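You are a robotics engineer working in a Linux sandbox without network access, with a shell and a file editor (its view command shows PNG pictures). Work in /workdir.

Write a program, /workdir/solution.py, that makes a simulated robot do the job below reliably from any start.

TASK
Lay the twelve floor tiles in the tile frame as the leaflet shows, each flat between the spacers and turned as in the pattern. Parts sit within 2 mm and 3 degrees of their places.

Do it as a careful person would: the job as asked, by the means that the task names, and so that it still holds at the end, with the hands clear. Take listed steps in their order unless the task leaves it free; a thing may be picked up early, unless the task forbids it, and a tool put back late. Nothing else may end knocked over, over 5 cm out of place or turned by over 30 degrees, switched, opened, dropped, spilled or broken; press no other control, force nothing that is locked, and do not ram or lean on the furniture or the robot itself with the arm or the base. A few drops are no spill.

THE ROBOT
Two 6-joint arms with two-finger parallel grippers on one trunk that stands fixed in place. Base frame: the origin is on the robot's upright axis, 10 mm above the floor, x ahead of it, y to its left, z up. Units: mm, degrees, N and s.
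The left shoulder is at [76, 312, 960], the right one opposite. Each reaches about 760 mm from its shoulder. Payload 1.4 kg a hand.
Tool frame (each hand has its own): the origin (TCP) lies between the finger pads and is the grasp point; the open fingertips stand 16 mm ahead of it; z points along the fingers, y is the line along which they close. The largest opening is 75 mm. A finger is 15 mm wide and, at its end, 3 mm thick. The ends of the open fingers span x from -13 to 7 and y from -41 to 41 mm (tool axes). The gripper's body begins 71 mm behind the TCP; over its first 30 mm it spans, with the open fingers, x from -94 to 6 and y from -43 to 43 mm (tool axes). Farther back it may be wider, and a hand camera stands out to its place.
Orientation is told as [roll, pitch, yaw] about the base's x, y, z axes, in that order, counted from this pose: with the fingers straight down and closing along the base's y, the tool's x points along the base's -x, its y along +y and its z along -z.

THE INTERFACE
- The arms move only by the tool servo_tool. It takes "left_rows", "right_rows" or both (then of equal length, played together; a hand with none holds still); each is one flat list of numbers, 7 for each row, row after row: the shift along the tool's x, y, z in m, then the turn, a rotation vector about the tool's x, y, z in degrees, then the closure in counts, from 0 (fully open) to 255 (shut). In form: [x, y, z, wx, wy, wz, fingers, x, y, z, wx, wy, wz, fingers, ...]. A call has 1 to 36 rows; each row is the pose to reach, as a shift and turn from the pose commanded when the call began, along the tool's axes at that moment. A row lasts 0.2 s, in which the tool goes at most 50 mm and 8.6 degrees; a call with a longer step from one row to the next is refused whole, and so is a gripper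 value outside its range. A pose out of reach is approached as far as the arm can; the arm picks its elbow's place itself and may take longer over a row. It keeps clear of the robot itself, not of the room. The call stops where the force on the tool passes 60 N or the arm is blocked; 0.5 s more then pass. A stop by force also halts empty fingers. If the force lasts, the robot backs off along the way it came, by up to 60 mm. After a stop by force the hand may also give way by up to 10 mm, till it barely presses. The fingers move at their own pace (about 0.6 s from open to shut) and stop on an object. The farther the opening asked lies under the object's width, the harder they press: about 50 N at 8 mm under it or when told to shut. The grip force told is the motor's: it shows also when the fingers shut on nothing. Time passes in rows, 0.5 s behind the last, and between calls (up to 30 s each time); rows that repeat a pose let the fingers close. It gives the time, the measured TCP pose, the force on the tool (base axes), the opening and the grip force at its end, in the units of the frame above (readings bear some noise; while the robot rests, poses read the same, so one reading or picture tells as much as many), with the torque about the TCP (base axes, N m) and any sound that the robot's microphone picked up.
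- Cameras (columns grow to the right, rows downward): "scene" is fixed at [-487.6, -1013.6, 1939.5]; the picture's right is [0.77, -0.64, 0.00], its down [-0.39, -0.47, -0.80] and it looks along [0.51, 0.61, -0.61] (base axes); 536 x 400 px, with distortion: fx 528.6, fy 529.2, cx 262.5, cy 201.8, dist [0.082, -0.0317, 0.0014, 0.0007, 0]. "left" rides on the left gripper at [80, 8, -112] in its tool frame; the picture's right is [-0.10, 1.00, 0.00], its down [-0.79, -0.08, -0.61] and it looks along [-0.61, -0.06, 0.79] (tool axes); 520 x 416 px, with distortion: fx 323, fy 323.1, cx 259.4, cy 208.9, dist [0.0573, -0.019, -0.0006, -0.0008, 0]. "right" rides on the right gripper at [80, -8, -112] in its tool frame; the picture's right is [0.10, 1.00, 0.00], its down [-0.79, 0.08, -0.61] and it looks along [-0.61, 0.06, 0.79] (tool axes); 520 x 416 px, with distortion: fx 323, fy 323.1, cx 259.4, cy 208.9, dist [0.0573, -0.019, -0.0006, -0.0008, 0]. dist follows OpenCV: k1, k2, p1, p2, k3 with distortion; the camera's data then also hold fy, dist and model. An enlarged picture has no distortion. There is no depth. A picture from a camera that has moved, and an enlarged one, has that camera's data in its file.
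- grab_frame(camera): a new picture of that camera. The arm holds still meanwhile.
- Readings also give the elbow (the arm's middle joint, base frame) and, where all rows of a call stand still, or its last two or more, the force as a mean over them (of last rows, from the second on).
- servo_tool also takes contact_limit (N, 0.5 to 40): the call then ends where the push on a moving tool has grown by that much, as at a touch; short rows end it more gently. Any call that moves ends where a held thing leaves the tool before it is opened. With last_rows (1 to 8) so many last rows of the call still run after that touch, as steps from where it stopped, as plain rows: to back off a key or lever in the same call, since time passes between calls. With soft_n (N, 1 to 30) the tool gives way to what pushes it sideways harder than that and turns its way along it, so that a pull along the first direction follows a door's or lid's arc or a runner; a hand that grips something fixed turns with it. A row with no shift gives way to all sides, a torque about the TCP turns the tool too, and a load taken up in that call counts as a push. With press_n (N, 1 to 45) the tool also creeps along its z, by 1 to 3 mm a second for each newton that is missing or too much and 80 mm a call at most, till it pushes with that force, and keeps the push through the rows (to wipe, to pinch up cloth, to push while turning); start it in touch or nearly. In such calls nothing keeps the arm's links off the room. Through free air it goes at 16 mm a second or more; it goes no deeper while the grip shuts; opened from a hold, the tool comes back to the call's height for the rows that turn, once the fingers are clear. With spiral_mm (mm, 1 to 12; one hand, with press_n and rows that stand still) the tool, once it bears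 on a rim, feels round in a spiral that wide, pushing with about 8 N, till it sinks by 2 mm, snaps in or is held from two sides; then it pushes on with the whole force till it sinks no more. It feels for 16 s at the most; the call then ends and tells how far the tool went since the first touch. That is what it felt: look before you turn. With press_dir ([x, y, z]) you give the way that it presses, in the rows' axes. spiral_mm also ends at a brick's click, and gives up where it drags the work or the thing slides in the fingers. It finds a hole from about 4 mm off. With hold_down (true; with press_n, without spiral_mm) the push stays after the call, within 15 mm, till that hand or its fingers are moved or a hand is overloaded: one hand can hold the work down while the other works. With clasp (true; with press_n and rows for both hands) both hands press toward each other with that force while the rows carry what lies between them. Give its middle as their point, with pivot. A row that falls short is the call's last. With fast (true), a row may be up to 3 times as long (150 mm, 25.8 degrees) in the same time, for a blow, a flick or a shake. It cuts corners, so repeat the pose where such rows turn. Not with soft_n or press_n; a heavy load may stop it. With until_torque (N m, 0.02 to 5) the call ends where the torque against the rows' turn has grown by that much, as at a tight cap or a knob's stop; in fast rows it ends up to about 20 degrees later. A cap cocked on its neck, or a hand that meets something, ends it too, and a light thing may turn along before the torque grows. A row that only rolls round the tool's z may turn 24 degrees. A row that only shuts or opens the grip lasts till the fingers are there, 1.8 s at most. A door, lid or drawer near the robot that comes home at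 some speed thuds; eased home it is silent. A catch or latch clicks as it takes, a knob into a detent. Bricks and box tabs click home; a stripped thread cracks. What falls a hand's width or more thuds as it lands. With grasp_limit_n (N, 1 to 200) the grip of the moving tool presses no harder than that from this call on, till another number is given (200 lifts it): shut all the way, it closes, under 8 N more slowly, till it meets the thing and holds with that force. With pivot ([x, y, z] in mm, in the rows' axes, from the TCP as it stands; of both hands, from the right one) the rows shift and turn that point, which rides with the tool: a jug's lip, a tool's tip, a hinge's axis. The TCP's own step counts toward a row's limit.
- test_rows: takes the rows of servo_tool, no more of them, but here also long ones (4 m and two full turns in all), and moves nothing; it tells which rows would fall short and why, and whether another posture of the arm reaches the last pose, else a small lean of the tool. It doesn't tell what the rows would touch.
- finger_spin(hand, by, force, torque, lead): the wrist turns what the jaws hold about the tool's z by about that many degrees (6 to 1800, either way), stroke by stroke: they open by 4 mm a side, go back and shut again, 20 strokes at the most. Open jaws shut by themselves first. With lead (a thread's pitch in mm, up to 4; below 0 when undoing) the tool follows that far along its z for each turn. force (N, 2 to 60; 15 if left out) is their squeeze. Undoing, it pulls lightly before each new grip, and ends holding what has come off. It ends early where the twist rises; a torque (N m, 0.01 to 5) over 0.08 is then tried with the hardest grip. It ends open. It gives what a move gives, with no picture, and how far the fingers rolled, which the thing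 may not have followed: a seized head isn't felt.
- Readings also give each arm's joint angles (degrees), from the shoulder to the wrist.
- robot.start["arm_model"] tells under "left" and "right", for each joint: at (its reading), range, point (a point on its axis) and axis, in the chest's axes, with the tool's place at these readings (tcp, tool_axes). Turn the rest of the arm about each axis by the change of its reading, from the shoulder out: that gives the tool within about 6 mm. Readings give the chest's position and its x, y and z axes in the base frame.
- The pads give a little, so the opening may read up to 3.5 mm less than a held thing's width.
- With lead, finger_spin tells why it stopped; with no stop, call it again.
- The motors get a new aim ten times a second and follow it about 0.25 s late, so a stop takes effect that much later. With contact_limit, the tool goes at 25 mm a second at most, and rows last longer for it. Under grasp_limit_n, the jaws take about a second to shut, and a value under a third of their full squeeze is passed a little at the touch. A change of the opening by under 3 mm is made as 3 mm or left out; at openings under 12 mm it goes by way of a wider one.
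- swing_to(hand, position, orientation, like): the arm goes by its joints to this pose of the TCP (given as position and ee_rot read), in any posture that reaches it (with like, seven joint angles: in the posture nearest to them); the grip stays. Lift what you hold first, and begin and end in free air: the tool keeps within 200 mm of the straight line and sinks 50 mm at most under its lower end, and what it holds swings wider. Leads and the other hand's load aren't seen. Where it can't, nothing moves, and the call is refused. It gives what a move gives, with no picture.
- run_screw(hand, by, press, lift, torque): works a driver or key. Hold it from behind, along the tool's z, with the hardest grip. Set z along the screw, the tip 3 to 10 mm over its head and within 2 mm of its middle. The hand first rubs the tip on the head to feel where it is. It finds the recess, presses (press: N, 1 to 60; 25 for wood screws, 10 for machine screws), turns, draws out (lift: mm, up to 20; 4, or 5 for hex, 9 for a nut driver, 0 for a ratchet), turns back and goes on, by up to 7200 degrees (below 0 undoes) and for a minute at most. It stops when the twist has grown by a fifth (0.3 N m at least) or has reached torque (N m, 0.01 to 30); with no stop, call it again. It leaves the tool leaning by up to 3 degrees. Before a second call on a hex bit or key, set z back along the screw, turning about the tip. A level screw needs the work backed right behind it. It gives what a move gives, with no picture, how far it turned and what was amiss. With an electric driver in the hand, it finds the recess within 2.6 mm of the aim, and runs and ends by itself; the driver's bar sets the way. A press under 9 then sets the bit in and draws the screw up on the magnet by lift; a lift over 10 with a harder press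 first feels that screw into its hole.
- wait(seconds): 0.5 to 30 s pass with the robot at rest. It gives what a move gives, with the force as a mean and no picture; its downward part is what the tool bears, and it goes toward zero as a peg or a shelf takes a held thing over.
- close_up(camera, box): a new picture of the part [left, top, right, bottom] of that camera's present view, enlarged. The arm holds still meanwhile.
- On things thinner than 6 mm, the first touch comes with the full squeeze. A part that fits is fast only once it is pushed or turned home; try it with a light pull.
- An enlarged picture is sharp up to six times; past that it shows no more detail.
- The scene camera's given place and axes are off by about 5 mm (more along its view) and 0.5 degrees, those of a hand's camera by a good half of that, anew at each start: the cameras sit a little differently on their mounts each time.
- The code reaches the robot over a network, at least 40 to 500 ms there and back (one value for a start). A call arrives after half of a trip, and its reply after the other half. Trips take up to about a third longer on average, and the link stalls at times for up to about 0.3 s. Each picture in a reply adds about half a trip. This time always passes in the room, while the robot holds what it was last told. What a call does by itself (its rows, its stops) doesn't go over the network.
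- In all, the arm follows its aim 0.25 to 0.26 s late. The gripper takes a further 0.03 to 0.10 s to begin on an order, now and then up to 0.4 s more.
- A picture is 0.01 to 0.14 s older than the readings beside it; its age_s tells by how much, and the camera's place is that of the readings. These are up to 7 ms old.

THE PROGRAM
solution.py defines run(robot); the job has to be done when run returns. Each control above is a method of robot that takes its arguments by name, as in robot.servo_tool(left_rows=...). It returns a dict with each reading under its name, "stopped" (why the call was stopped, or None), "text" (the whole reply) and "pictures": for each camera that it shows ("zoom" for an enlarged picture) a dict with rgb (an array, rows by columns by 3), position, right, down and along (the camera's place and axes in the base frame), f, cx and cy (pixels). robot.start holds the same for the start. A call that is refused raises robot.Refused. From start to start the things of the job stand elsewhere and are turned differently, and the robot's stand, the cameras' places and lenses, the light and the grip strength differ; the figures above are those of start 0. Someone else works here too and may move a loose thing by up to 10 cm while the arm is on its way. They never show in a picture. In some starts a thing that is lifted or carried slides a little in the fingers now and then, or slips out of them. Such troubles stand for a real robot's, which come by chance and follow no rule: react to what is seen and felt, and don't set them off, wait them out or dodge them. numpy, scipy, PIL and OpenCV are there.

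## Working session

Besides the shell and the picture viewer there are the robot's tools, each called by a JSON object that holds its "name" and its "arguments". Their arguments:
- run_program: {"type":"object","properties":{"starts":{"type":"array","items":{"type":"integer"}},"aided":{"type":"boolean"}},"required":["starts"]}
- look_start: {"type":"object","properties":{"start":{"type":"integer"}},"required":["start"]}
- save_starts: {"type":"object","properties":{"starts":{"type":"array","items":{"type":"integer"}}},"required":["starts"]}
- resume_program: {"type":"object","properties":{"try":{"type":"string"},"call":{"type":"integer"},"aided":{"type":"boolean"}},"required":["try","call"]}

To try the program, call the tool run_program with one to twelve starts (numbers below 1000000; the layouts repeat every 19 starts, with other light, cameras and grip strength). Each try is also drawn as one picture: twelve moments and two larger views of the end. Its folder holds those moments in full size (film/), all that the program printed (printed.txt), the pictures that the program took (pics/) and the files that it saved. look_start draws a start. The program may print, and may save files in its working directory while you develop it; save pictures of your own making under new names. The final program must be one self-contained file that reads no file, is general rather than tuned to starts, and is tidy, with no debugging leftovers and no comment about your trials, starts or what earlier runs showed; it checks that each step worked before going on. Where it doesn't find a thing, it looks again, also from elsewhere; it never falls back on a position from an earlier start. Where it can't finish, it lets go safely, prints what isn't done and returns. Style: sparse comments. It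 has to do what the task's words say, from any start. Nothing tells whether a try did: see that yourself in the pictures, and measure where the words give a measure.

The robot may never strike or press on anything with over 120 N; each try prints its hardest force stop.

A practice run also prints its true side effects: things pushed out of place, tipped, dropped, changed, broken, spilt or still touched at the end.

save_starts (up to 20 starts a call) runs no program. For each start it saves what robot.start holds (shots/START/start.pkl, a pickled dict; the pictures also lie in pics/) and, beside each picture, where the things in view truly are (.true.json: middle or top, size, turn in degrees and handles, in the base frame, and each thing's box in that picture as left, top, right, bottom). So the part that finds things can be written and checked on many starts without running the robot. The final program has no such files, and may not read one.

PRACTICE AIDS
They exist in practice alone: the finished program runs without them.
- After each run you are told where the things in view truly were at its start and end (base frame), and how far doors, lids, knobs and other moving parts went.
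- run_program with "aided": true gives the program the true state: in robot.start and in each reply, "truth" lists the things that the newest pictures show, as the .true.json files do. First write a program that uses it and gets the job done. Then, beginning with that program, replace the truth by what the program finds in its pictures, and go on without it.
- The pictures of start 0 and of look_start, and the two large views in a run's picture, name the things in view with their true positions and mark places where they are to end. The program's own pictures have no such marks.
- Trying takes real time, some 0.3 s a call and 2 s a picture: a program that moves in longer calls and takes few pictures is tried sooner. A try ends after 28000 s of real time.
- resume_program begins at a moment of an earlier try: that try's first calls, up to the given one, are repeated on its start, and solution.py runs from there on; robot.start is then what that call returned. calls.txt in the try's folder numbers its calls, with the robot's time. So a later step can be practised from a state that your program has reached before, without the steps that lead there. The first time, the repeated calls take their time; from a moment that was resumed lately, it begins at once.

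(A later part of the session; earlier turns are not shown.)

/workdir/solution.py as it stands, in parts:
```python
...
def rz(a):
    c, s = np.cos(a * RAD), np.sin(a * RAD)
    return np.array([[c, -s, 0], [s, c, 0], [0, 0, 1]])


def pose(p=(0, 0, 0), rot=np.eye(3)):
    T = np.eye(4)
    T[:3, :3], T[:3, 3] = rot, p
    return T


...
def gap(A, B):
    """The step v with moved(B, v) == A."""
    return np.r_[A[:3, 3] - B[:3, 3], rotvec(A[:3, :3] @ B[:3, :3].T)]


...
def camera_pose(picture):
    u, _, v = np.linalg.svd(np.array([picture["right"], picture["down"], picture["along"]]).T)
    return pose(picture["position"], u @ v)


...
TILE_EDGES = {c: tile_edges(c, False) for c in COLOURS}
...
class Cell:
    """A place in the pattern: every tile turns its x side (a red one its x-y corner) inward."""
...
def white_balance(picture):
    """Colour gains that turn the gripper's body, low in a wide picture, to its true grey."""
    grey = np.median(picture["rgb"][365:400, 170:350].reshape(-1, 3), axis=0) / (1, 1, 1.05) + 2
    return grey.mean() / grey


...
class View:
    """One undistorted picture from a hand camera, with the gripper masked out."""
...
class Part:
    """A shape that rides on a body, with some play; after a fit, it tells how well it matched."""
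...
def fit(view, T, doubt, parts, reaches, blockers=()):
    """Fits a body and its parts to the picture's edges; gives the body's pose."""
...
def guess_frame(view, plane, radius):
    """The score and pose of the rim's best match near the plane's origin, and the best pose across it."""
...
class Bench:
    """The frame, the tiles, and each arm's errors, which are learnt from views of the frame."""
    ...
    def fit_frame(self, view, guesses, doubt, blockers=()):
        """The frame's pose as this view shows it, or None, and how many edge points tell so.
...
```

{"name": "run_program", "arguments": {"starts": [69,70,71,72,73,74,75,76,77,78,79,80]}}

```text
start 69: the program ran to its end; ended at 1610 s after 880 calls; force stops 0; side effects: none; picture: runs/039_start69/film.png
truly, at the start (base frame, mm): tile frame middle [521.0, 147.0, 751.0], turned 95.0 degrees; red corner tile middle [477.0, -89.0, 760.0], turned 112.0 degrees; blue border tile middle [432.0, 522.0, 760.0], turned -90.0 degrees; blue border tile middle [483.0, -167.0, 760.0], turned -76.0 degrees; red corner tile middle [432.0, 604.0, 760.0], turned -1.0 degrees; blue border tile middle [433.0, 440.0, 760.0], turned -89.0 degrees; yellow centre tile middle [506.0, -236.0, 760.0], turned 6.0 degrees; yellow centre tile middle [514.0, 522.0, 760.0], turned 0.0 degrees; blue border tile middle [402.0, -84.0, 760.0], turned 100.0 degrees; red corner tile middle [419.0, -263.0, 760.0], turned 8.0 degrees; blue border tile middle [514.0, 604.0, 760.0], turned -179.0 degrees; blue border tile middle [413.0, -165.0, 760.0], turned 6.0 degrees; red corner tile middle [515.0, 440.0, 760.0], turned 0.0 degrees; second tile board middle [454.0, -160.0, 746.0], turned -82.0 degrees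; first tile board middle [473.0, 522.0, 746.0], turned -90.0 degrees
truly, at the end (base frame, mm): tile frame middle [521.0, 147.0, 751.0], turned 94.0 degrees; red corner tile middle [580.0, 71.0, 763.0], turned -176.0 degrees; blue border tile middle [572.0, 178.0, 763.0], turned -86.0 degrees; blue border tile middle [470.0, 116.0, 763.0], turned 94.0 degrees; red corner tile middle [461.0, 223.0, 763.0], turned 4.0 degrees; blue border tile middle [576.0, 126.0, 763.0], turned -86.0 degrees; yellow centre tile middle [519.0, 173.0, 763.0], turned -86.0 degrees; yellow centre tile middle [524.0, 121.0, 763.0], turned 94.0 degrees; blue border tile middle [465.0, 170.0, 763.0], turned 94.0 degrees; red corner tile middle [474.0, 64.0, 763.0], turned 94.0 degrees; blue border tile middle [527.0, 67.0, 763.0], turned -176.0 degrees; blue border tile middle [516.0, 227.0, 763.0], turned 4.0 degrees; red corner tile middle [568.0, 231.0, 763.0], turned -86.0 degrees; first tile board middle [473.0, 522.0, 746.0], turned -90.0 degrees; second tile board middle [454.0, -160.0, 746.0], turned -82.0 degrees
Setback: the fingers do not get round the tile.
All twelve tiles are laid.

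start 70: the program ran to its end; ended at 1320 s after 746 calls; force stops 0; side effects: none; picture: runs/039_start70/film.png
truly, at the start (base frame, mm): tile frame middle [463.0, 155.0, 749.0], turned 91.0 degrees; red corner tile middle [574.0, -38.0, 759.0], turned -63.0 degrees; blue border tile middle [387.0, 496.0, 759.0], turned -87.0 degrees; blue border tile middle [575.0, -118.0, 759.0], turned -170.0 degrees; red corner tile middle [383.0, 578.0, 759.0], turned 2.0 degrees; blue border tile middle [391.0, 414.0, 759.0], turned -86.0 degrees; yellow centre tile middle [586.0, -199.0, 759.0], turned 6.0 degrees; yellow centre tile middle [457.0, 507.0, 759.0], turned 18.0 degrees; blue border tile middle [482.0, -48.0, 759.0], turned 100.0 degrees; red corner tile middle [505.0, -210.0, 759.0], turned -83.0 degrees; blue border tile middle [465.0, 582.0, 759.0], turned -176.0 degrees; blue border tile middle [503.0, -138.0, 759.0], turned -73.0 degrees; red corner tile middle [473.0, 418.0, 759.0], turned 3.0 degrees; first tile board middle [428.0, 498.0, 745.0], turned -87.0 degrees
truly, at the end (base frame, mm): tile frame middle [464.0, 155.0, 749.0], turned 91.0 degrees; red corner tile middle [409.0, 234.0, 762.0], turned 1.0 degrees; blue border tile middle [517.0, 183.0, 762.0], turned -89.0 degrees; blue border tile middle [410.0, 180.0, 762.0], turned 91.0 degrees; blue border tile middle [518.0, 130.0, 762.0], turned -89.0 degrees; yellow centre tile middle [464.0, 182.0, 762.0], turned -89.0 degrees; yellow centre tile middle [465.0, 129.0, 762.0], turned 91.0 degrees; blue border tile middle [463.0, 235.0, 762.0], turned 1.0 degrees; red corner tile middle [411.0, 74.0, 762.0], turned 91.0 degrees; blue border tile middle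 [410.0, 128.0, 762.0], turned 91.0 degrees; red corner tile middle [519.0, 76.0, 762.0], turned -179.0 degrees; first tile board middle [428.0, 498.0, 745.0], turned -87.0 degrees
All twelve tiles are laid.

start 71: the program ran to its end; ended at 1665 s after 908 calls; force stops 0; side effects: none; picture: runs/039_start71/film.png
truly, at the start (base frame, mm): tile frame middle [475.0, 189.0, 752.0], turned 69.0 degrees; red corner tile middle [553.0, -97.0, 761.0], turned -6.0 degrees; blue border tile middle [404.0, 498.0, 761.0], turned -84.0 degrees; blue border tile middle [557.0, -168.0, 761.0], turned 18.0 degrees; red corner tile middle [413.0, 598.0, 761.0], turned -82.0 degrees; blue border tile middle [412.0, 417.0, 761.0], turned -83.0 degrees; yellow centre tile middle [541.0, -261.0, 761.0], turned -6.0 degrees; yellow centre tile middle [485.0, 507.0, 761.0], turned 6.0 degrees; blue border tile middle [472.0, -91.0, 761.0], turned 88.0 degrees; red corner tile middle [466.0, -246.0, 761.0], turned -148.0 degrees; blue border tile middle [477.0, 588.0, 761.0], turned -173.0 degrees; blue border tile middle [466.0, -173.0, 761.0], turned -6.0 degrees; red corner tile middle [494.0, 425.0, 761.0], turned 6.0 degrees; first tile board middle [445.0, 502.0, 747.0], turned -84.0 degrees; second tile board middle [506.0, -176.0, 747.0], turned -94.0 degrees
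truly, at the end (base frame, mm): tile frame middle [475.0, 189.0, 752.0], turned 69.0 degrees; red corner tile middle [396.0, 133.0, 764.0], turned 69.0 degrees; blue border tile middle [534.0, 194.0, 764.0], turned -111.0 degrees; blue border tile middle [415.0, 183.0, 764.0], turned 69.0 degrees; red corner tile middle [496.0, 95.0, 764.0], turned 159.0 degrees; blue border tile middle [515.0, 144.0, 764.0], turned -111.0 degrees; yellow centre tile middle [466.0, 163.0, 764.0], turned 69.0 degrees; yellow centre tile middle [485.0, 214.0, 764.0], turned -111.0 degrees; blue border tile middle [447.0, 114.0, 764.0], turned 159.0 degrees; red corner tile middle [453.0, 282.0, 764.0], turned -21.0 degrees; blue border tile middle [503.0, 264.0, 764.0], turned -21.0 degrees; blue border tile middle [434.0, 233.0, 764.0], turned 69.0 degrees; red corner tile middle [554.0, 243.0, 764.0], turned -111.0 degrees; first tile board middle [445.0, 502.0, 747.0], turned -84.0 degrees; second tile board middle [506.0, -176.0, 747.0], turned -94.0 degrees
All twelve tiles are laid.

start 72: the program ran to its end; ended at 2210 s after 1004 calls; force stops 0; side effects: none; picture: runs/039_start72/film.png
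truly, at the start (base frame, mm): tile frame middle [458.0, 132.0, 751.0], turned 175.0 degrees; red corner tile middle [520.0, -128.0, 761.0], turned -13.0 degrees; blue border tile middle [380.0, 504.0, 761.0], turned -89.0 degrees; blue border tile middle [505.0, -208.0, 761.0], turned 171.0 degrees; red corner tile middle [384.0, 574.0, 761.0], turned 85.0 degrees; blue border tile middle [387.0, 405.0, 761.0], turned -125.0 degrees; yellow centre tile middle [501.0, -298.0, 761.0], turned -172.0 degrees; yellow centre tile middle [462.0, 506.0, 761.0], turned 1.0 degrees; blue border tile middle [439.0, -113.0, 761.0], turned 81.0 degrees; red corner tile middle [413.0, -283.0, 761.0], turned 95.0 degrees; blue border tile middle [461.0, 588.0, 761.0], turned -178.0 degrees; blue border tile middle [424.0, -193.0, 761.0], turned -13.0 degrees; red corner tile middle [464.0, 424.0, 761.0], turned 1.0 degrees; first tile board middle [421.0, 505.0, 747.0], turned -89.0 degrees; second tile board middle [465.0, -201.0, 747.0], turned -101.0 degrees
truly, at the end (base frame, mm): tile frame middle [458.0, 132.0, 751.0], turned 175.0 degrees; red corner tile middle [374.0, 85.0, 764.0], turned 85.0 degrees; blue border tile middle [490.0, 183.0, 764.0], turned -5.0 degrees; blue border tile middle [481.0, 76.0, 764.0], turned 175.0 degrees; red corner tile middle [383.0, 191.0, 764.0], turned -4.0 degrees; blue border tile middle [437.0, 187.0, 764.0], turned -5.0 degrees; yellow centre tile middle [433.0, 135.0, 764.0], turned -5.0 degrees; yellow centre tile middle [486.0, 130.0, 764.0], turned 175.0 degrees; blue border tile middle [378.0, 138.0, 764.0], turned 85.0 degrees; red corner tile middle [534.0, 73.0, 764.0], turned 175.0 degrees; blue border tile middle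 [538.0, 125.0, 764.0], turned -95.0 degrees; blue border tile middle [428.0, 80.0, 764.0], turned 175.0 degrees; red corner tile middle [543.0, 178.0, 764.0], turned -95.0 degrees; first tile board middle [421.0, 505.0, 747.0], turned -89.0 degrees; second tile board middle [465.0, -201.0, 747.0], turned -101.0 degrees
Setback: the frame is not where it was.
All twelve tiles are laid.

start 73: the program ran to its end; ended at 1285 s after 710 calls; force stops 0; side effects: none; picture: runs/039_start73/film.png
truly, at the start (base frame, mm): tile frame middle [472.0, 68.0, 751.0], turned -66.0 degrees; red corner tile middle [463.0, -189.0, 761.0], turned -65.0 degrees; blue border tile middle [425.0, 390.0, 761.0], turned -11.0 degrees; blue border tile middle [443.0, -290.0, 761.0], turned 169.0 degrees; red corner tile middle [444.0, 479.0, 761.0], turned 56.0 degrees; blue border tile middle [427.0, 300.0, 761.0], turned -95.0 degrees; yellow centre tile middle [433.0, -375.0, 761.0], turned -146.0 degrees; yellow centre tile middle [517.0, 373.0, 761.0], turned -6.0 degrees; blue border tile middle [381.0, -192.0, 761.0], turned 79.0 degrees; red corner tile middle [342.0, -375.0, 761.0], turned -164.0 degrees; blue border tile middle [525.0, 455.0, 761.0], turned 175.0 degrees; blue border tile middle [382.0, -262.0, 761.0], turned -114.0 degrees; red corner tile middle [509.0, 292.0, 761.0], turned -6.0 degrees; second tile board middle [403.0, -281.0, 747.0], turned -103.0 degrees; first tile board middle [476.0, 377.0, 747.0], turned -96.0 degrees
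truly, at the end (base frame, mm): tile frame middle [472.0, 68.0, 751.0], turned -66.0 degrees; blue border tile middle [532.0, 65.0, 764.0], turned -66.0 degrees; red corner tile middle [489.0, 163.0, 764.0], turned -66.0 degrees; blue border tile middle [510.0, 113.0, 764.0], turned -66.0 degrees; yellow centre tile middle [462.0, 93.0, 764.0], turned -66.0 degrees; yellow centre tile middle [484.0, 44.0, 764.0], turned 114.0 degrees; blue border tile middle [413.0, 70.0, 764.0], turned 114.0 degrees; red corner tile middle [391.0, 118.0, 764.0], turned 24.0 degrees; blue border tile middle [440.0, 141.0, 764.0], turned 24.0 degrees; red corner tile middle [553.0, 17.0, 764.0], turned -156.0 degrees; first tile board middle [476.0, 377.0, 747.0], turned -96.0 degrees; second tile board middle [403.0, -281.0, 747.0], turned -103.0 degrees
All twelve tiles are laid.

start 74: the program ran to its end; ended at 1557 s after 790 calls; force stops 0; side effects: none; picture: runs/039_start74/film.png
truly, at the start (base frame, mm): tile frame middle [460.0, -7.0, 752.0], turned -92.0 degrees; red corner tile middle [464.0, -252.0, 762.0], turned -9.0 degrees; blue border tile middle [450.0, 333.0, 762.0], turned -96.0 degrees; blue border tile middle [440.0, -319.0, 762.0], turned -96.0 degrees; red corner tile middle [459.0, 415.0, 762.0], turned -7.0 degrees; blue border tile middle [429.0, 260.0, 762.0], turned -5.0 degrees; yellow centre tile middle [445.0, -415.0, 762.0], turned -9.0 degrees; yellow centre tile middle [537.0, 311.0, 762.0], turned -164.0 degrees; blue border tile middle [382.0, -243.0, 762.0], turned 85.0 degrees; red corner tile middle [364.0, -406.0, 762.0], turned -98.0 degrees; blue border tile middle [540.0, 407.0, 762.0], turned 175.0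 degrees; blue border tile middle [373.0, -324.0, 762.0], turned -9.0 degrees; red corner tile middle [523.0, 243.0, 762.0], turned -6.0 degrees; second tile board middle [414.0, -329.0, 748.0], turned -97.0 degrees; first tile board middle [491.0, 329.0, 748.0], turned -96.0 degrees
truly, at the end (base frame, mm): tile frame middle [460.0, -7.0, 752.0], turned -92.0 degrees; red corner tile middle [510.0, -89.0, 765.0], turned 178.0 degrees; blue border tile middle [514.0, 17.0, 765.0], turned -92.0 degrees; blue border tile middle [405.0, -32.0, 765.0], turned 88.0 degrees; red corner tile middle [409.0, 75.0, 765.0], turned -2.0 degrees; blue border tile middle [463.0, 73.0, 765.0], turned -2.0 degrees; yellow centre tile middle [459.0, -33.0, 765.0], turned 88.0 degrees; yellow centre tile middle [460.0, 19.0, 765.0], turned -92.0 degrees; blue border tile middle [513.0, -36.0, 765.0], turned -92.0 degrees; red corner tile middle [403.0, -84.0, 765.0], turned 88.0 degrees; blue border tile middle [407.0, 21.0, 765.0], turned 88.0 degrees; blue border tile middle [457.0, -87.0, 765.0], turned 178.0 degrees; red corner tile middle [515.0, 71.0, 765.0], turned -92.0 degrees; second tile board middle [414.0, -329.0, 748.0], turned -97.0 degrees; first tile board middle [491.0, 329.0, 748.0], turned -96.0 degrees
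Setback: the frame is not where it was.
All twelve tiles are laid.

start 75: the program ran to its end; ended at 1562 s after 848 calls; force stops 0; side effects: none; picture: runs/039_start75/film.png
truly, at the start (base frame, mm): tile frame middle [482.0, 135.0, 747.0], turned -114.0 degrees; red corner tile middle [554.0, -160.0, 756.0], turned -17.0 degrees; blue border tile middle [455.0, 444.0, 756.0], turned -91.0 degrees; blue border tile middle [533.0, -239.0, 756.0], turned 167.0 degrees; red corner tile middle [456.0, 526.0, 756.0], turned -2.0 degrees; blue border tile middle [454.0, 362.0, 756.0], turned -90.0 degrees; yellow centre tile middle [512.0, -319.0, 756.0], turned -17.0 degrees; yellow centre tile middle [537.0, 443.0, 756.0], turned -1.0 degrees; blue border tile middle [465.0, -125.0, 756.0], turned 172.0 degrees; red corner tile middle [419.0, -289.0, 756.0], turned -160.0 degrees; blue border tile middle [538.0, 525.0, 756.0], turned -180.0 degrees; blue border tile middle [454.0, -218.0, 756.0], turned -17.0 degrees; red corner tile middle [536.0, 361.0, 756.0], turned -1.0 degrees; first tile board middle [496.0, 443.0, 742.0], turned -91.0 degrees; second tile board middle [494.0, -229.0, 742.0], turned -105.0 degrees
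truly, at the end (base frame, mm): tile frame middle [482.0, 135.0, 747.0], turned -114.0 degrees; red corner tile middle [400.0, 83.0, 759.0], turned 66.0 degrees; blue border tile middle [542.0, 137.0, 759.0], turned -114.0 degrees; blue border tile middle [450.0, 61.0, 759.0], turned 156.0 degrees; red corner tile middle [563.0, 186.0, 759.0], turned -114.0 degrees; blue border tile middle [520.0, 89.0, 759.0], turned -114.0 degrees; yellow centre tile middle [472.0, 110.0, 759.0], turned 66.0 degrees; yellow centre tile middle [493.0, 158.0, 759.0], turned -114.0 degrees; blue border tile middle [443.0, 181.0, 759.0], turned 66.0 degrees; red corner tile middle [464.0, 229.0, 759.0], turned -24.0 degrees; blue border tile middle [513.0, 207.0, 759.0], turned -24.0 degrees; blue border tile middle [422.0, 132.0, 759.0], turned 66.0 degrees; red corner tile middle [499.0, 41.0, 759.0], turned 156.0 degrees; first tile board middle [496.0, 443.0, 742.0], turned -91.0 degrees; second tile board middle [494.0, -229.0, 742.0], turned -105.0 degrees
truly, parts that move: brown sample box right lid wing turns from 90 (shut) to 0 (open) degrees: 0 at the start, 0 to 0 on the way, 0 at the end; brown sample box lid flap turns from 90 (shut) to 0 (open) degrees: 0 at the start, 0 to 0 on the way, 0 at the end
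Setback: left arm: stopped in row 6 (left hand): the held thing left the tool; the commanded pose is now the measured one.
All twelve tiles are laid.

start 76: the program ran to its end; ended at 1865 s after 930 calls; force stops 0; side effects: none; picture: runs/039_start76/film.png
truly, at the start (base frame, mm): tile frame middle [469.0, 175.0, 741.0], turned -96.0 degrees; red corner tile middle [530.0, -110.0, 750.0], turned -1.0 degrees; blue border tile middle [430.0, 487.0, 750.0], turned -89.0 degrees; blue border tile middle [531.0, -191.0, 750.0], turned -177.0 degrees; red corner tile middle [428.0, 569.0, 750.0], turned 0.0 degrees; blue border tile middle [432.0, 405.0, 750.0], turned -88.0 degrees; yellow centre tile middle [532.0, -273.0, 750.0], turned -1.0 degrees; yellow centre tile middle [512.0, 489.0, 750.0], turned 1.0 degrees; blue border tile middle [448.0, -110.0, 750.0], turned 93.0 degrees; red corner tile middle [464.0, -277.0, 750.0], turned 168.0 degrees; blue border tile middle [510.0, 571.0, 750.0], turned -178.0 degrees; blue border tile middle [449.0, -192.0, 750.0], turned -1.0 degrees; red corner tile middle [514.0, 407.0, 750.0], turned 1.0 degrees; second tile board middle [490.0, -192.0, 736.0], turned -89.0 degrees; first tile board middle [471.0, 488.0, 736.0], turned -89.0 degrees
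truly, at the end (base frame, mm): tile frame middle [469.0, 175.0, 741.0], turned -96.0 degrees; red corner tile middle [408.0, 101.0, 753.0], turned 84.0 degrees; blue border tile middle [520.0, 144.0, 753.0], turned -96.0 degrees; blue border tile middle [414.0, 154.0, 753.0], turned 84.0 degrees; red corner tile middle [530.0, 249.0, 753.0], turned -96.0 degrees; blue border tile middle [525.0, 197.0, 753.0], turned -96.0 degrees; yellow centre tile middle [467.0, 150.0, 753.0], turned 84.0 degrees; yellow centre tile middle [471.0, 202.0, 753.0], turned -96.0 degrees; blue border tile middle [462.0, 96.0, 753.0], turned 174.0 degrees; red corner tile middle [423.0, 261.0, 753.0], turned -6.0 degrees; blue border tile middle [477.0, 255.0, 753.0], turned -5.0 degrees; blue border tile middle [419.0, 208.0, 753.0], turned 84.0 degrees; red corner tile middle [515.0, 92.0, 753.0], turned 174.0 degrees; first tile board middle [471.0, 488.0, 736.0], turned -89.0 degrees; second tile board middle [490.0, -192.0, 736.0], turned -89.0 degrees
All twelve tiles are laid.

start 77: the program ran to its end; ended at 1810 s after 885 calls; force stops 0; side effects: none; picture: runs/039_start77/film.png
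truly, at the start (base frame, mm): tile frame middle [489.0, 54.0, 756.0], turned 172.0 degrees; red corner tile middle [578.0, -144.0, 766.0], turned -89.0 degrees; blue border tile middle [427.0, 400.0, 766.0], turned 104.0 degrees; blue border tile middle [575.0, -245.0, 766.0], turned -178.0 degrees; red corner tile middle [409.0, 486.0, 766.0], turned 2.0 degrees; blue border tile middle [419.0, 322.0, 766.0], turned -86.0 degrees; yellow centre tile middle [587.0, -331.0, 766.0], turned -125.0 degrees; yellow centre tile middle [496.0, 409.0, 766.0], turned 3.0 degrees; blue border tile middle [493.0, -162.0, 766.0], turned 92.0 degrees; red corner tile middle [492.0, -326.0, 766.0], turned -91.0 degrees; blue border tile middle [488.0, 508.0, 766.0], turned -61.0 degrees; blue border tile middle [493.0, -244.0, 766.0], turned -2.0 degrees; red corner tile middle [501.0, 327.0, 766.0], turned 3.0 degrees; first tile board middle [455.0, 406.0, 752.0], turned -87.0 degrees; second tile board middle [534.0, -244.0, 752.0], turned -90.0 degrees
truly, at the end (base frame, mm): tile frame middle [490.0, 55.0, 756.0], turned 172.0 degrees; red corner tile middle [404.0, 12.0, 769.0], turned 82.0 degrees; blue border tile middle [471.0, 110.0, 769.0], turned -7.0 degrees; blue border tile middle [510.0, -2.0, 769.0], turned 172.0 degrees; red corner tile middle [576.0, 97.0, 769.0], turned -98.0 degrees; blue border tile middle [523.0, 103.0, 769.0], turned -7.0 degrees; yellow centre tile middle [463.0, 58.0, 769.0], turned -8.0 degrees; yellow centre tile middle [517.0, 52.0, 769.0], turned 172.0 degrees; blue border tile middle [456.0, 5.0, 769.0], turned 172.0 degrees; red corner tile middle [561.0, -9.0, 769.0], turned 172.0 degrees; blue border tile middle [569.0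, 45.0, 769.0], turned -98.0 degrees; blue border tile middle [410.0, 66.0, 769.0], turned 82.0 degrees; red corner tile middle [417.0, 118.0, 769.0], turned -8.0 degrees; first tile board middle [455.0, 406.0, 752.0], turned -87.0 degrees; second tile board middle [534.0, -244.0, 752.0], turned -90.0 degrees
Setback: left arm: stopped in row 20 (left hand): the held thing left the tool; the commanded pose is now the measured one.
All twelve tiles are laid.

start 78: the program ran to its end; ended at 1542 s after 836 calls; force stops 0; side effects: none; picture: runs/039_start78/film.png
truly, at the start (base frame, mm): tile frame middle [505.0, 116.0, 753.0], turned -88.0 degrees; red corner tile middle [481.0, -178.0, 763.0], turned -9.0 degrees; blue border tile middle [459.0, 436.0, 763.0], turned -98.0 degrees; blue border tile middle [471.0, -260.0, 763.0], turned 175.0 degrees; red corner tile middle [471.0, 518.0, 763.0], turned -9.0 degrees; blue border tile middle [462.0, 338.0, 763.0], turned -6.0 degrees; yellow centre tile middle [482.0, -334.0, 763.0], turned 157.0 degrees; yellow centre tile middle [540.0, 424.0, 763.0], turned -8.0 degrees; blue border tile middle [399.0, -169.0, 763.0], turned 85.0 degrees; red corner tile middle [381.0, -332.0, 763.0], turned -98.0 degrees; blue border tile middle [552.0, 506.0, 763.0], turned 173.0 degrees; blue border tile middle [390.0, -251.0, 763.0], turned -9.0 degrees; red corner tile middle [528.0, 343.0, 763.0], turned -8.0 degrees; second tile board middle [431.0, -255.0, 749.0], turned -97.0 degrees; first tile board middle [500.0, 430.0, 749.0], turned -98.0 degrees
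truly, at the end (base frame, mm): tile frame middle [505.0, 116.0, 753.0], turned -88.0 degrees; red corner tile middle [454.0, 34.0, 766.0], turned 92.0 degrees; blue border tile middle [560.0, 90.0, 766.0], turned -88.0 degrees; blue border tile middle [453.0, 88.0, 766.0], turned 92.0 degrees; red corner tile middle [449.0, 193.0, 766.0], turned 2.0 degrees; blue border tile middle [558.0, 145.0, 766.0], turned -88.0 degrees; yellow centre tile middle [505.0, 143.0, 766.0], turned -88.0 degrees; yellow centre tile middle [506.0, 90.0, 766.0], turned 92.0 degrees; blue border tile middle [503.0, 195.0, 766.0], turned 2.0 degrees; red corner tile middle [561.0, 37.0, 766.0], turned -178.0 degrees; blue border tile middle [508.0, 36.0, 766.0], turned -178.0 degrees; blue border tile middle [451.0, 141.0, 766.0], turned 92.0 degrees; red corner tile middle [556.0, 198.0, 766.0], turned -88.0 degrees; first tile board middle [500.0, 430.0, 749.0], turned -98.0 degrees; second tile board middle [431.0, -255.0, 749.0], turned -97.0 degrees
All twelve tiles are laid.

start 79: the program ran to its end; ended at 1555 s after 808 calls; force stops 0; side effects: none; picture: runs/039_start79/film.png
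truly, at the start (base frame, mm): tile frame middle [530.0, 36.0, 758.0], turned -77.0 degrees; red corner tile middle [534.0, -228.0, 768.0], turned -7.0 degrees; blue border tile middle [464.0, 356.0, 768.0], turned -90.0 degrees; blue border tile middle [527.0, -310.0, 768.0], turned 177.0 degrees; red corner tile middle [464.0, 438.0, 768.0], turned -1.0 degrees; blue border tile middle [465.0, 274.0, 768.0], turned -89.0 degrees; yellow centre tile middle [521.0, -392.0, 768.0], turned -7.0 degrees; yellow centre tile middle [546.0, 357.0, 768.0], turned 0.0 degrees; blue border tile middle [452.0, -222.0, 768.0], turned 87.0 degrees; red corner tile middle [439.0, -385.0, 768.0], turned -96.0 degrees; blue border tile middle [546.0, 439.0, 768.0], turned -179.0 degrees; blue border tile middle [445.0, -304.0, 768.0], turned -7.0 degrees; red corner tile middle [547.0, 275.0, 768.0], turned 0.0 degrees; second tile board middle [486.0, -307.0, 754.0], turned -95.0 degrees; first tile board middle [505.0, 357.0, 754.0], turned -90.0 degrees
truly, at the end (base frame, mm): tile frame middle [530.0, 36.0, 758.0], turned -77.0 degrees; red corner tile middle [497.0, -55.0, 771.0], turned 103.0 degrees; blue border tile middle [513.0, 113.0, 771.0], turned 13.0 degrees; blue border tile middle [588.0, 21.0, 771.0], turned -77.0 degrees; red corner tile middle [564.0, 126.0, 771.0], turned -77.0 degrees; blue border tile middle [577.0, 73.0, 771.0], turned -77.0 degrees; yellow centre tile middle [536.0, 9.0, 771.0], turned 103.0 degrees; yellow centre tile middle [525.0, 61.0, 771.0], turned -77.0 degrees; blue border tile middle [549.0, -42.0, 771.0], turned -167.0 degrees; red corner tile middle [601.0, -30.0, 771.0], turned -167.0 degrees; blue border tile middle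 [472.0, 48.0, 771.0], turned 103.0 degrees; blue border tile middle [484.0, -2.0, 771.0], turned 103.0 degrees; red corner tile middle [460.0, 101.0, 771.0], turned 13.0 degrees; second tile board middle [486.0, -307.0, 754.0], turned -95.0 degrees; first tile board middle [505.0, 357.0, 754.0], turned -90.0 degrees
Setback: left arm: stopped in row 10 (left hand): the held thing left the tool; the commanded pose is now the measured one.
All twelve tiles are laid.

start 80: the program ran to its end; ended at 2457 s after 1060 calls; force stops 0; side effects: none; picture: runs/039_start80/film.png
truly, at the start (base frame, mm): tile frame middle [463.0, 204.0, 751.0], turned 171.0 degrees; red corner tile middle [501.0, -78.0, 761.0], turned -2.0 degrees; blue border tile middle [379.0, 523.0, 761.0], turned -90.0 degrees; blue border tile middle [490.0, -157.0, 761.0], turned -64.0 degrees; red corner tile middle [379.0, 605.0, 761.0], turned -1.0 degrees; blue border tile middle [374.0, 406.0, 761.0], turned -94.0 degrees; yellow centre tile middle [499.0, -242.0, 761.0], turned -2.0 degrees; yellow centre tile middle [456.0, 533.0, 761.0], turned -67.0 degrees; blue border tile middle [419.0, -77.0, 761.0], turned 92.0 degrees; red corner tile middle [412.0, -264.0, 761.0], turned 85.0 degrees; blue border tile middle [461.0, 605.0, 761.0], turned -179.0 degrees; blue border tile middle [418.0, -159.0, 761.0], turned -2.0 degrees; red corner tile middle [478.0, 429.0, 761.0], turned 149.0 degrees; first tile board middle [420.0, 523.0, 747.0], turned -90.0 degrees; second tile board middle [459.0, -159.0, 747.0], turned -90.0 degrees
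truly, at the end (base frame, mm): tile frame middle [463.0, 204.0, 751.0], turned 171.0 degrees; red corner tile middle [376.0, 164.0, 764.0], turned 81.0 degrees; blue border tile middle [445.0, 261.0, 764.0], turned -9.0 degrees; blue border tile middle [430.0, 156.0, 764.0], turned 171.0 degrees; red corner tile middle [393.0, 270.0, 764.0], turned -9.0 degrees; blue border tile middle [498.0, 252.0, 764.0], turned -9.0 degrees; yellow centre tile middle [437.0, 208.0, 764.0], turned -9.0 degrees; yellow centre tile middle [490.0, 200.0, 764.0], turned 171.0 degrees; blue border tile middle [543.0, 191.0, 764.0], turned -99.0 degrees; red corner tile middle [534.0, 139.0, 764.0], turned 171.0 degrees; blue border tile middle [384.0, 217.0, 764.0], turned 81.0 degrees; blue border tile middle [482.0, 147.0, 764.0], turned 171.0 degrees; red corner tile middle [551.0, 244.0, 764.0], turned -99.0 degrees; first tile board middle [420.0, 523.0, 747.0], turned -90.0 degrees; second tile board middle [459.0, -159.0, 747.0], turned -90.0 degrees
All twelve tiles are laid.
```

```bash
cd /workdir; cat chk.py; cat endv.py; ls runs/039_start70 runs/039_start70/film; python3 endv.py 039; python3 chk.py <<'E'
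69; 521 147 751 94; r 580 71 763 -176; b 572 178 763 -86; b 470 116 763 94; r 461 223 763 4; b 576 126 763 -86; y 519 173 763 -86; y 524 121 763 94; b 465 170 763 94; r 474 64 763 94; b 527 67 763 -176; b 516 227 763 4; r 568 231 763 -86
70; 464 155 749 91; r 409 234 762 1; b 517 183 762 -89; b 410 180 762 91; b 518 130 762 -89; y 464 182 762 -89; y 465 129 762 91; b 463 235 762 1; r 411 74 762 91; b 410 128 762 91; r 519 76 762 -179
71; 475 189 752 69; r 396 133 764 69; b 534 194 764 -111; b 415 183 764 69; r 496 95 764 159; b 515 144 764 -111; y 466 163 764 69; y 485 214 764 -111; b 447 114 764 159; r 453 282 764 -21; b 503 264 764 -21; b 434 233 764 69; r 554 243 764 -111
72; 458 132 751 175; r 374 85 764 85; b 490 183 764 -5; b 481 76 764 175; r 383 191 764 -4; b 437 187 764 -5; y 433 135 764 -5; y 486 130 764 175; b 378 138 764 85; r 534 73 764 175; b 538 125 764 -95; b 428 80 764 175; r 543 178 764 -95
73; 472 68 751 -66; b 532 65 764 -66; r 489 163 764 -66; b 510 113 764 -66; y 462 93 764 -66; y 484 44 764 114; b 413 70 764 114; r 391 118 764 24; b 440 141 764 24; r 553 17 764 -156
74; 460 -7 752 -92; r 510 -89 765 178; b 514 17 765 -92; b 405 -32 765 88; r 409 75 765 -2; b 463 73 765 -2; y 459 -33 765 88; y 460 19 765 -92; b 513 -36 765 -92; r 403 -84 765 88; b 407 21 765 88; b 457 -87 765 178; r 515 71 765 -92
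75; 482 135 747 -114; r 400 83 759 66; b 542 137 759 -114; b 450 61 759 156; r 563 186 759 -114; b 520 89 759 -114; y 472 110 759 66; y 493 158 759 -114; b 443 181 759 66; r 464 229 759 -24; b 513 207 759 -24; b 422 132 759 66; r 499 41 759 156
76; 469 175 741 -96; r 408 101 753 84; b 520 144 753 -96; b 414 154 753 84; r 530 249 753 -96; b 525 197 753 -96; y 467 150 753 84; y 471 202 753 -96; b 462 96 753 174; r 423 261 753 -6; b 477 255 753 -5; b 419 208 753 84; r 515 92 753 174
77; 490 55 756 172; r 404 12 769 82; b 471 110 769 -7; b 510 -2 769 172; r 576 97 769 -98; b 523 103 769 -7; y 463 58 769 -8; y 517 52 769 172; b 456 5 769 172; r 561 -9 769 172; b 569 45 769 -98; b 410 66 769 82; r 417 118 769 -8
78; 505 116 753 -88; r 454 34 766 92; b 560 90 766 -88; b 453 88 766 92; r 449 193 766 2; b 558 145 766 -88; y 505 143 766 -88; y 506 90 766 92; b 503 195 766 2; r 561 37 766 -178; b 508 36 766 -178; b 451 141 766 92; r 556 198 766 -88
79; 530 36 758 -77; r 497 -55 771 103; b 513 113 771 13; b 588 21 771 -77; r 564 126 771 -77; b 577 73 771 -77; y 536 9 771 103; y 525 61 771 -77; b 549 -42 771 -167; r 601 -30 771 -167; b 472 48 771 103; b 484 -2 771 103; r 460 101 771 13
80; 463 204 751 171; r 376 164 764 81; b 445 261 764 -9; b 430 156 764 171; r 393 270 764 -9; b 498 252 764 -9; y 437 208 764 -9; y 490 200 764 171; b 543 191 764 -99; r 534 139 764 171; b 384 217 764 81; b 482 147 764 171; r 551 244 764 -99
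E
```

```text
import sys,numpy as np
def check(text):
    for ln in text.strip().split('\n'):
        s,f,*ts=[p.split() for p in ln.split(';')]
        fx,fy,fz,fa=map(float,f); c,sn=np.cos(np.radians(fa)),np.sin(np.radians(fa))
        worst=0;wa=0;dz=set();cells={}
        for col,*v in ts:
            x,y,z,a=map(float,v); u,w=c*(x-fx)+sn*(y-fy),-sn*(x-fx)+c*(y-fy)
            i,j=round(u/53+1.5),round(w/53+1); worst=max(worst,np.hypot(u-(i-1.5)*53,w-(j-1)*53))
            k=round((a-fa)/90); wa=max(wa,abs(a-fa-90*k)); dz.add(z-fz); cells[j,i]=col+str(k%4)
        print(s[0],len(ts),'max off %.1f mm, %.0f deg'%(worst,wa),'dz',dz,' '.join(cells.get((j,i),'--') for j in range(3) for i in range(4)))
if __name__=='__main__': check(sys.stdin.read())
import sys,glob,cv2,json,numpy as np
ims=[]
for d in sorted(glob.glob(f'runs/{sys.argv[1]}_start*')):
    fs=sorted(glob.glob(d+'/pics/*_zoom.png'),key=lambda f:int(f.split('/')[-1].split('_')[0]))
    im=cv2.imread(fs[-6])[:330]; im=cv2.resize(im,None,fx=.75,fy=.75,interpolation=cv2.INTER_AREA)
    cv2.putText(im,d.split('start')[-1],(5,22),0,.7,(0,255,0),2); ims.append(im)
while len(ims)%3: ims.append(ims[0]*0)
cv2.imwrite('v/ends.png',np.vstack([np.hstack(ims[k:k+3]) for k in range(0,len(ims),3)]))
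runs/039_start70:
calls.txt
film
film.png
pics
printed.txt
solution.py

runs/039_start70/film:
00_0s.png
01_41s.png
02_87s.png
03_155s.png
04_226s.png
05_316s.png
06_439s.png
07_606s.png
08_791s.png
09_977s.png
10_1142s.png
11_1320s.png
69 12 max off 1.8 mm, 0 deg dz {12.0} r1 b2 b2 r2 b1 y0 y2 b3 r0 b0 b0 r3
70 10 max off 1.5 mm, 0 deg dz {13.0} r1 b2 b2 -- -- y0 y2 b3 r0 b0 b0 r3
71 12 max off 1.6 mm, 0 deg dz {12.0} r1 b2 b2 r2 b1 y0 y2 b3 r0 b0 b0 r3
72 12 max off 1.8 mm, 1 deg dz {13.0} r1 b2 b2 r2 b1 y0 y2 b3 r0 b0 b0 r3
73 9 max off 1.2 mm, 0 deg dz {13.0} r1 b2 -- -- b1 y0 y2 -- r0 b0 b0 r3
74 12 max off 1.4 mm, 0 deg dz {13.0} r1 b2 b2 r2 b1 y0 y2 b3 r0 b0 b0 r3
75 12 max off 1.9 mm, 0 deg dz {12.0} r1 b2 b2 r2 b1 y0 y2 b3 r0 b0 b0 r3
76 12 max off 2.3 mm, 1 deg dz {12.0} r1 b2 b2 r2 b1 y0 y2 b3 r0 b0 b0 r3
77 12 max off 1.7 mm, 1 deg dz {13.0} r1 b2 b2 r2 b1 y0 y2 b3 r0 b0 b0 r3
78 12 max off 1.8 mm, 0 deg dz {13.0} r1 b2 b2 r2 b1 y0 y2 b3 r0 b0 b0 r3
79 12 max off 1.9 mm, 0 deg dz {13.0} r1 b2 b2 r2 b1 y0 y2 b3 r0 b0 b0 r3
80 12 max off 1.6 mm, 0 deg dz {13.0} r1 b2 b2 r2 b1 y0 y2 b3 r0 b0 b0 r3
```

View /workdir/v/ends.png

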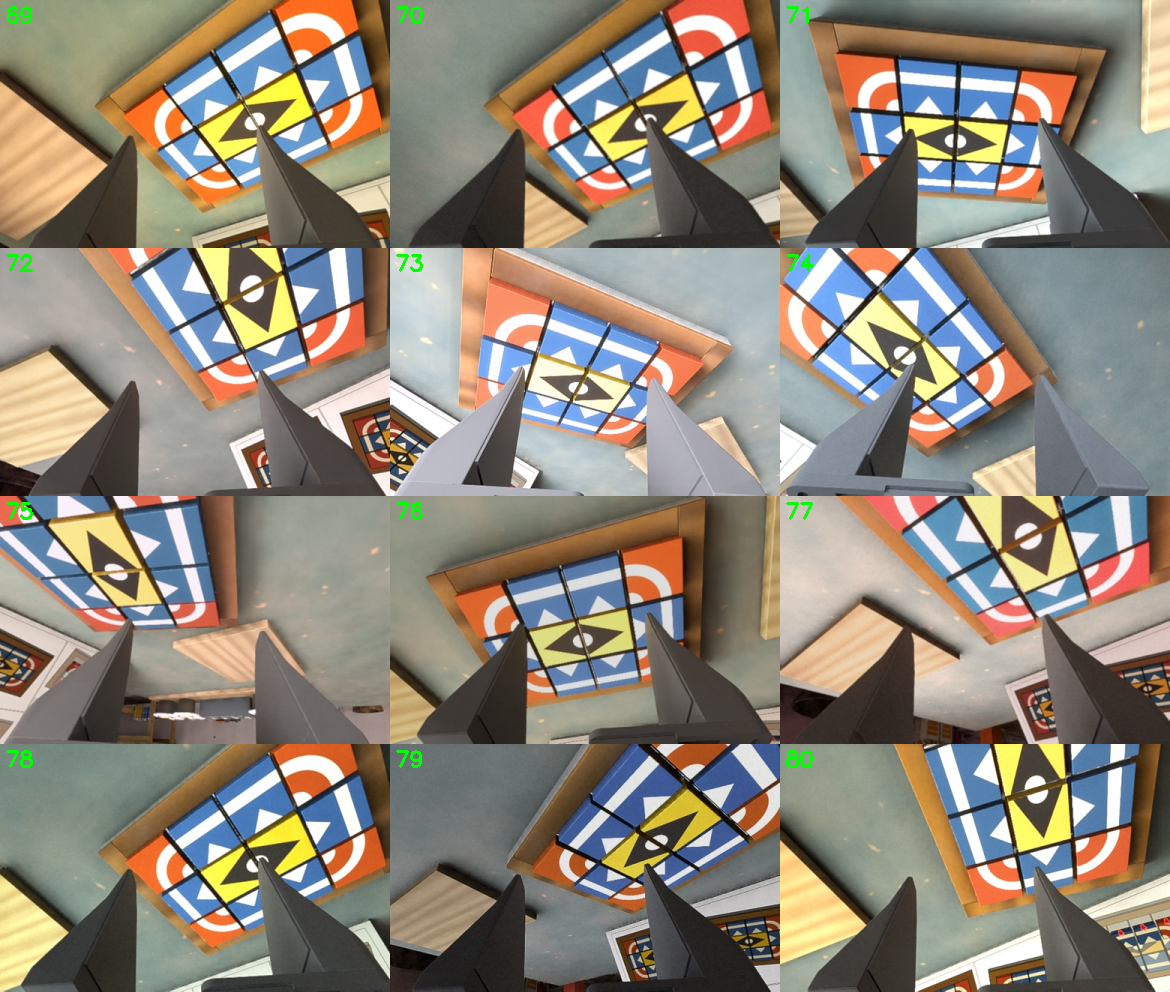

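```bash
cd /workdir; ls runs/039_start76/pics | tail -6; f=$(ls runs/039_start76/pics/*.json | tail -1); cat $f; echo; tail -12 runs/039_start76/calls.txt | cut -c1-260; grep -n "close_up" runs/039_start76/calls.txt | tail -4 | cut -c1-200
```

```text
986_zoom.json
986_zoom.png
989_zoom.json
989_zoom.png
990_zoom.json
990_zoom.png
{"position": [322.8, 138.7, 972.0], "right": [0.4954, 0.8686, 0.0153], "down": [0.68, -0.3986, 0.6154], "along": [0.5406, -0.2944, -0.788], "f": 940.3, "cx": 236.6, "cy": 469.3, "age_s": 0.024}
919 1847.5 s close_up
920 1850.4 s servo_tool
921 1851.3 s swing_to
922 1851.6 s close_up
923 1852.1 s close_up
924 1855.2 s servo_tool
925 1856.1 s swing_to
926 1856.4 s close_up
927 1856.8 s close_up
928 1862.1 s servo_tool
929 1864.3 s servo_tool
930 1865.2 s swing_to
922:922 1851.6 s close_up
923:923 1852.1 s close_up
926:926 1856.4 s close_up
927:927 1856.8 s close_up
```

View /workdir/runs/039_start76/film.png

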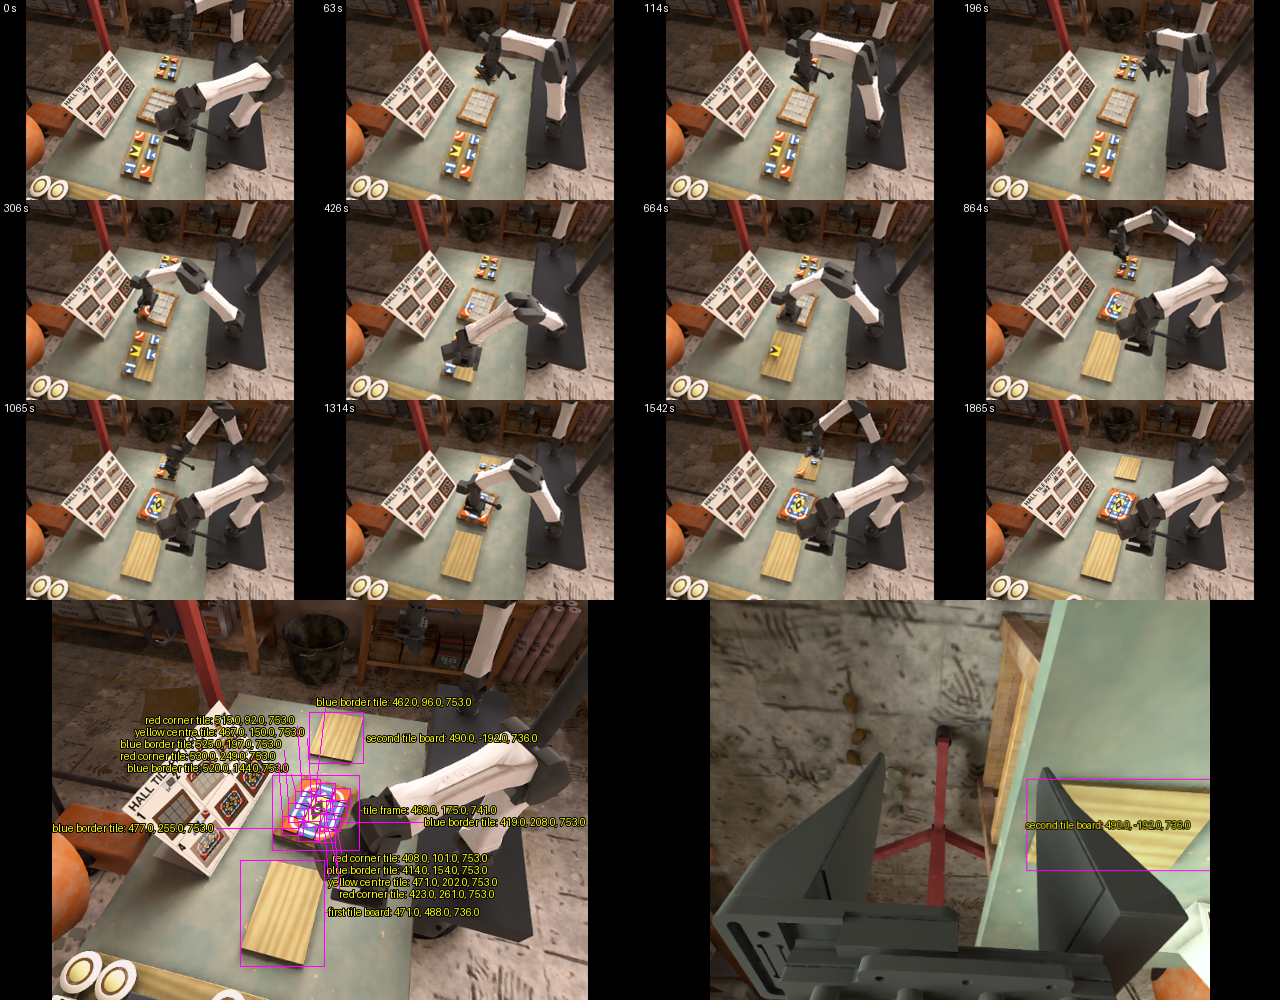

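```bash
cd /workdir; cat > fine.py <<'E'
import sys,glob,json,cv2,numpy as np
import solution as S
from numpy.linalg import inv,norm
for st,(fx,fy,fz,fa) in {76:(469,175,741,-96),70:(464,155,749,91),73:(472,68,751,-66)}.items():
    fs=sorted(glob.glob(f'runs/039_start{st}/pics/*_zoom.png'),key=lambda f:int(f.split('/')[-1].split('_')[0]))[-24::2]
    cells=[S.Cell(c,r) for r in range(3) for c in range(4)]
    for c in cells: c.laid=c.pose
    b=S.Bench.__new__(S.Bench); b.cells=cells
    offs=[[] for _ in cells]
    for f in fs:
        p=json.load(open(f[:-3]+'json')); p['rgb']=cv2.imread(f)[...,::-1]
        cam=S.camera_pose(p)
        s=1
        mount=S.camera_pose(dict(position=(80,8,-112),right=(-.1,1,0),down=(-.79,-.08,-.61),along=(-.61,-.06,.79)))
        v=S.View(p,cam@inv(mount),mount,75,S.white_balance(p))
        _,g=S.guess_frame(v,S.pose((fx,fy,fz+10)),60)
        g=[T@S.pose(rot=S.rz(180*(T[:2,0]@S.rz(fa)[:2,0]<0))) for T in g[:1]]+[S.pose((fx,fy,fz+10),S.rz(fa))]
        T,m=b.fit_frame(v,g,S.FAR_DOUBT)
        if T is None: continue
        parts=[S.Part(S.FRAME_EDGES)]+[S.Part(S.TILE_EDGES[c.colour],c.pose,(3,3,.1,.05,.05,4),True) for c in cells]
        S.fit(v,T,S.NEAR_DOUBT,parts,(3,2,1,.6,.6))
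        for o,c,q in zip(offs,cells,parts[1:]):
            if q.due>50 and q.matched>.75*q.due: o.append(S.gap(q.pose,c.pose)[[0,1,5]])
    print('start',st)
    for c,o in zip(cells,offs):
        m=np.median(o,0); print(' ',c.row,c.column,c.colour,len(o),'off %.2f mm'%norm(m[:2]),'yaw %.2f'%m[2],'sd',np.std(o,0).round(2))
E
python3 fine.py
```

```text
start 76
  0 0 red 5 off 0.98 mm yaw -0.04 sd [0.06 0.33 0.18]
  0 1 blue 6 off 0.60 mm yaw 0.06 sd [0.1  0.32 0.08]
  0 2 blue 8 off 0.53 mm yaw 0.12 sd [0.2  0.4  0.15]
  0 3 red 10 off 0.86 mm yaw 0.09 sd [0.09 0.39 0.26]
  1 0 blue 10 off 0.64 mm yaw 0.05 sd [0.23 0.35 0.07]
  1 1 yellow 10 off 0.64 mm yaw -0.11 sd [0.18 0.35 0.11]
  1 2 yellow 11 off 0.79 mm yaw 0.15 sd [0.13 0.37 0.2 ]
  1 3 blue 11 off 0.98 mm yaw 0.11 sd [0.06 0.42 0.08]
  2 0 red 9 off 0.82 mm yaw -0.04 sd [0.2  0.23 0.21]
  2 1 blue 11 off 0.87 mm yaw -0.14 sd [0.15 0.29 0.23]
  2 2 blue 9 off 0.81 mm yaw -0.36 sd [0.17 0.14 0.17]
  2 3 red 10 off 1.11 mm yaw 0.16 sd [0.1  0.41 0.17]
start 70
  0 0 red 9 off 0.77 mm yaw 0.27 sd [0.21 0.37 0.14]
  0 1 blue 11 off 0.60 mm yaw -0.10 sd [0.26 0.46 0.18]
  0 2 blue 11 off 0.84 mm yaw -0.22 sd [0.29 0.41 0.2 ]
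  0 3 red 8 off 0.93 mm yaw -0.08 sd [0.08 0.32 0.15]
  1 0 blue 11 off 0.91 mm yaw 0.31 sd [0.18 0.5  0.19]
  1 1 yellow 11 off 1.05 mm yaw 0.33 sd [0.29 0.46 0.2 ]
  1 2 yellow 11 off 1.01 mm yaw -0.08 sd [0.35 0.45 0.15]
  1 3 blue 8 off 0.83 mm yaw -0.54 sd [0.1  0.44 0.12]
  2 0 red 9 off 0.85 mm yaw 0.20 sd [0.22 0.47 0.23]
  2 1 blue 7 off 0.98 mm yaw 0.02 sd [0.2  0.27 0.07]
  2 2 blue 7 off 1.13 mm yaw 0.14 sd [0.22 0.26 0.31]
  2 3 red 5 off 0.85 mm yaw -0.04 sd [0.12 0.4  0.35]
start 73
  0 0 red 10 off 0.74 mm yaw -0.09 sd [0.08 0.16 0.05]
  0 1 blue 9 off 0.83 mm yaw 0.03 sd [0.08 0.05 0.06]
  0 2 blue 7 off 0.85 mm yaw 0.12 sd [0.16 0.09 0.07]
  0 3 red 5 off 0.67 mm yaw 0.11 sd [0.04 0.06 0.08]
  1 0 blue 11 off 0.75 mm yaw -0.07 sd [0.1  0.16 0.1 ]
  1 1 yellow 11 off 0.96 mm yaw -0.06 sd [0.11 0.14 0.12]
  1 2 yellow 11 off 0.62 mm yaw -0.00 sd [0.16 0.14 0.14]
  1 3 blue 9 off 0.86 mm yaw 0.05 sd [0.07 0.1  0.1 ]
  2 0 red 10 off 1.01 mm yaw -0.05 sd [0.09 0.11 0.1 ]
  2 1 blue 11 off 0.24 mm yaw 0.36 sd [0.12 0.1  0.18]
  2 2 blue 12 off 0.42 mm yaw 0.06 sd [0.09 0.14 0.12]
  2 3 red 8 off 0.46 mm yaw 0.05 sd [0.09 0.1  0.21]
```

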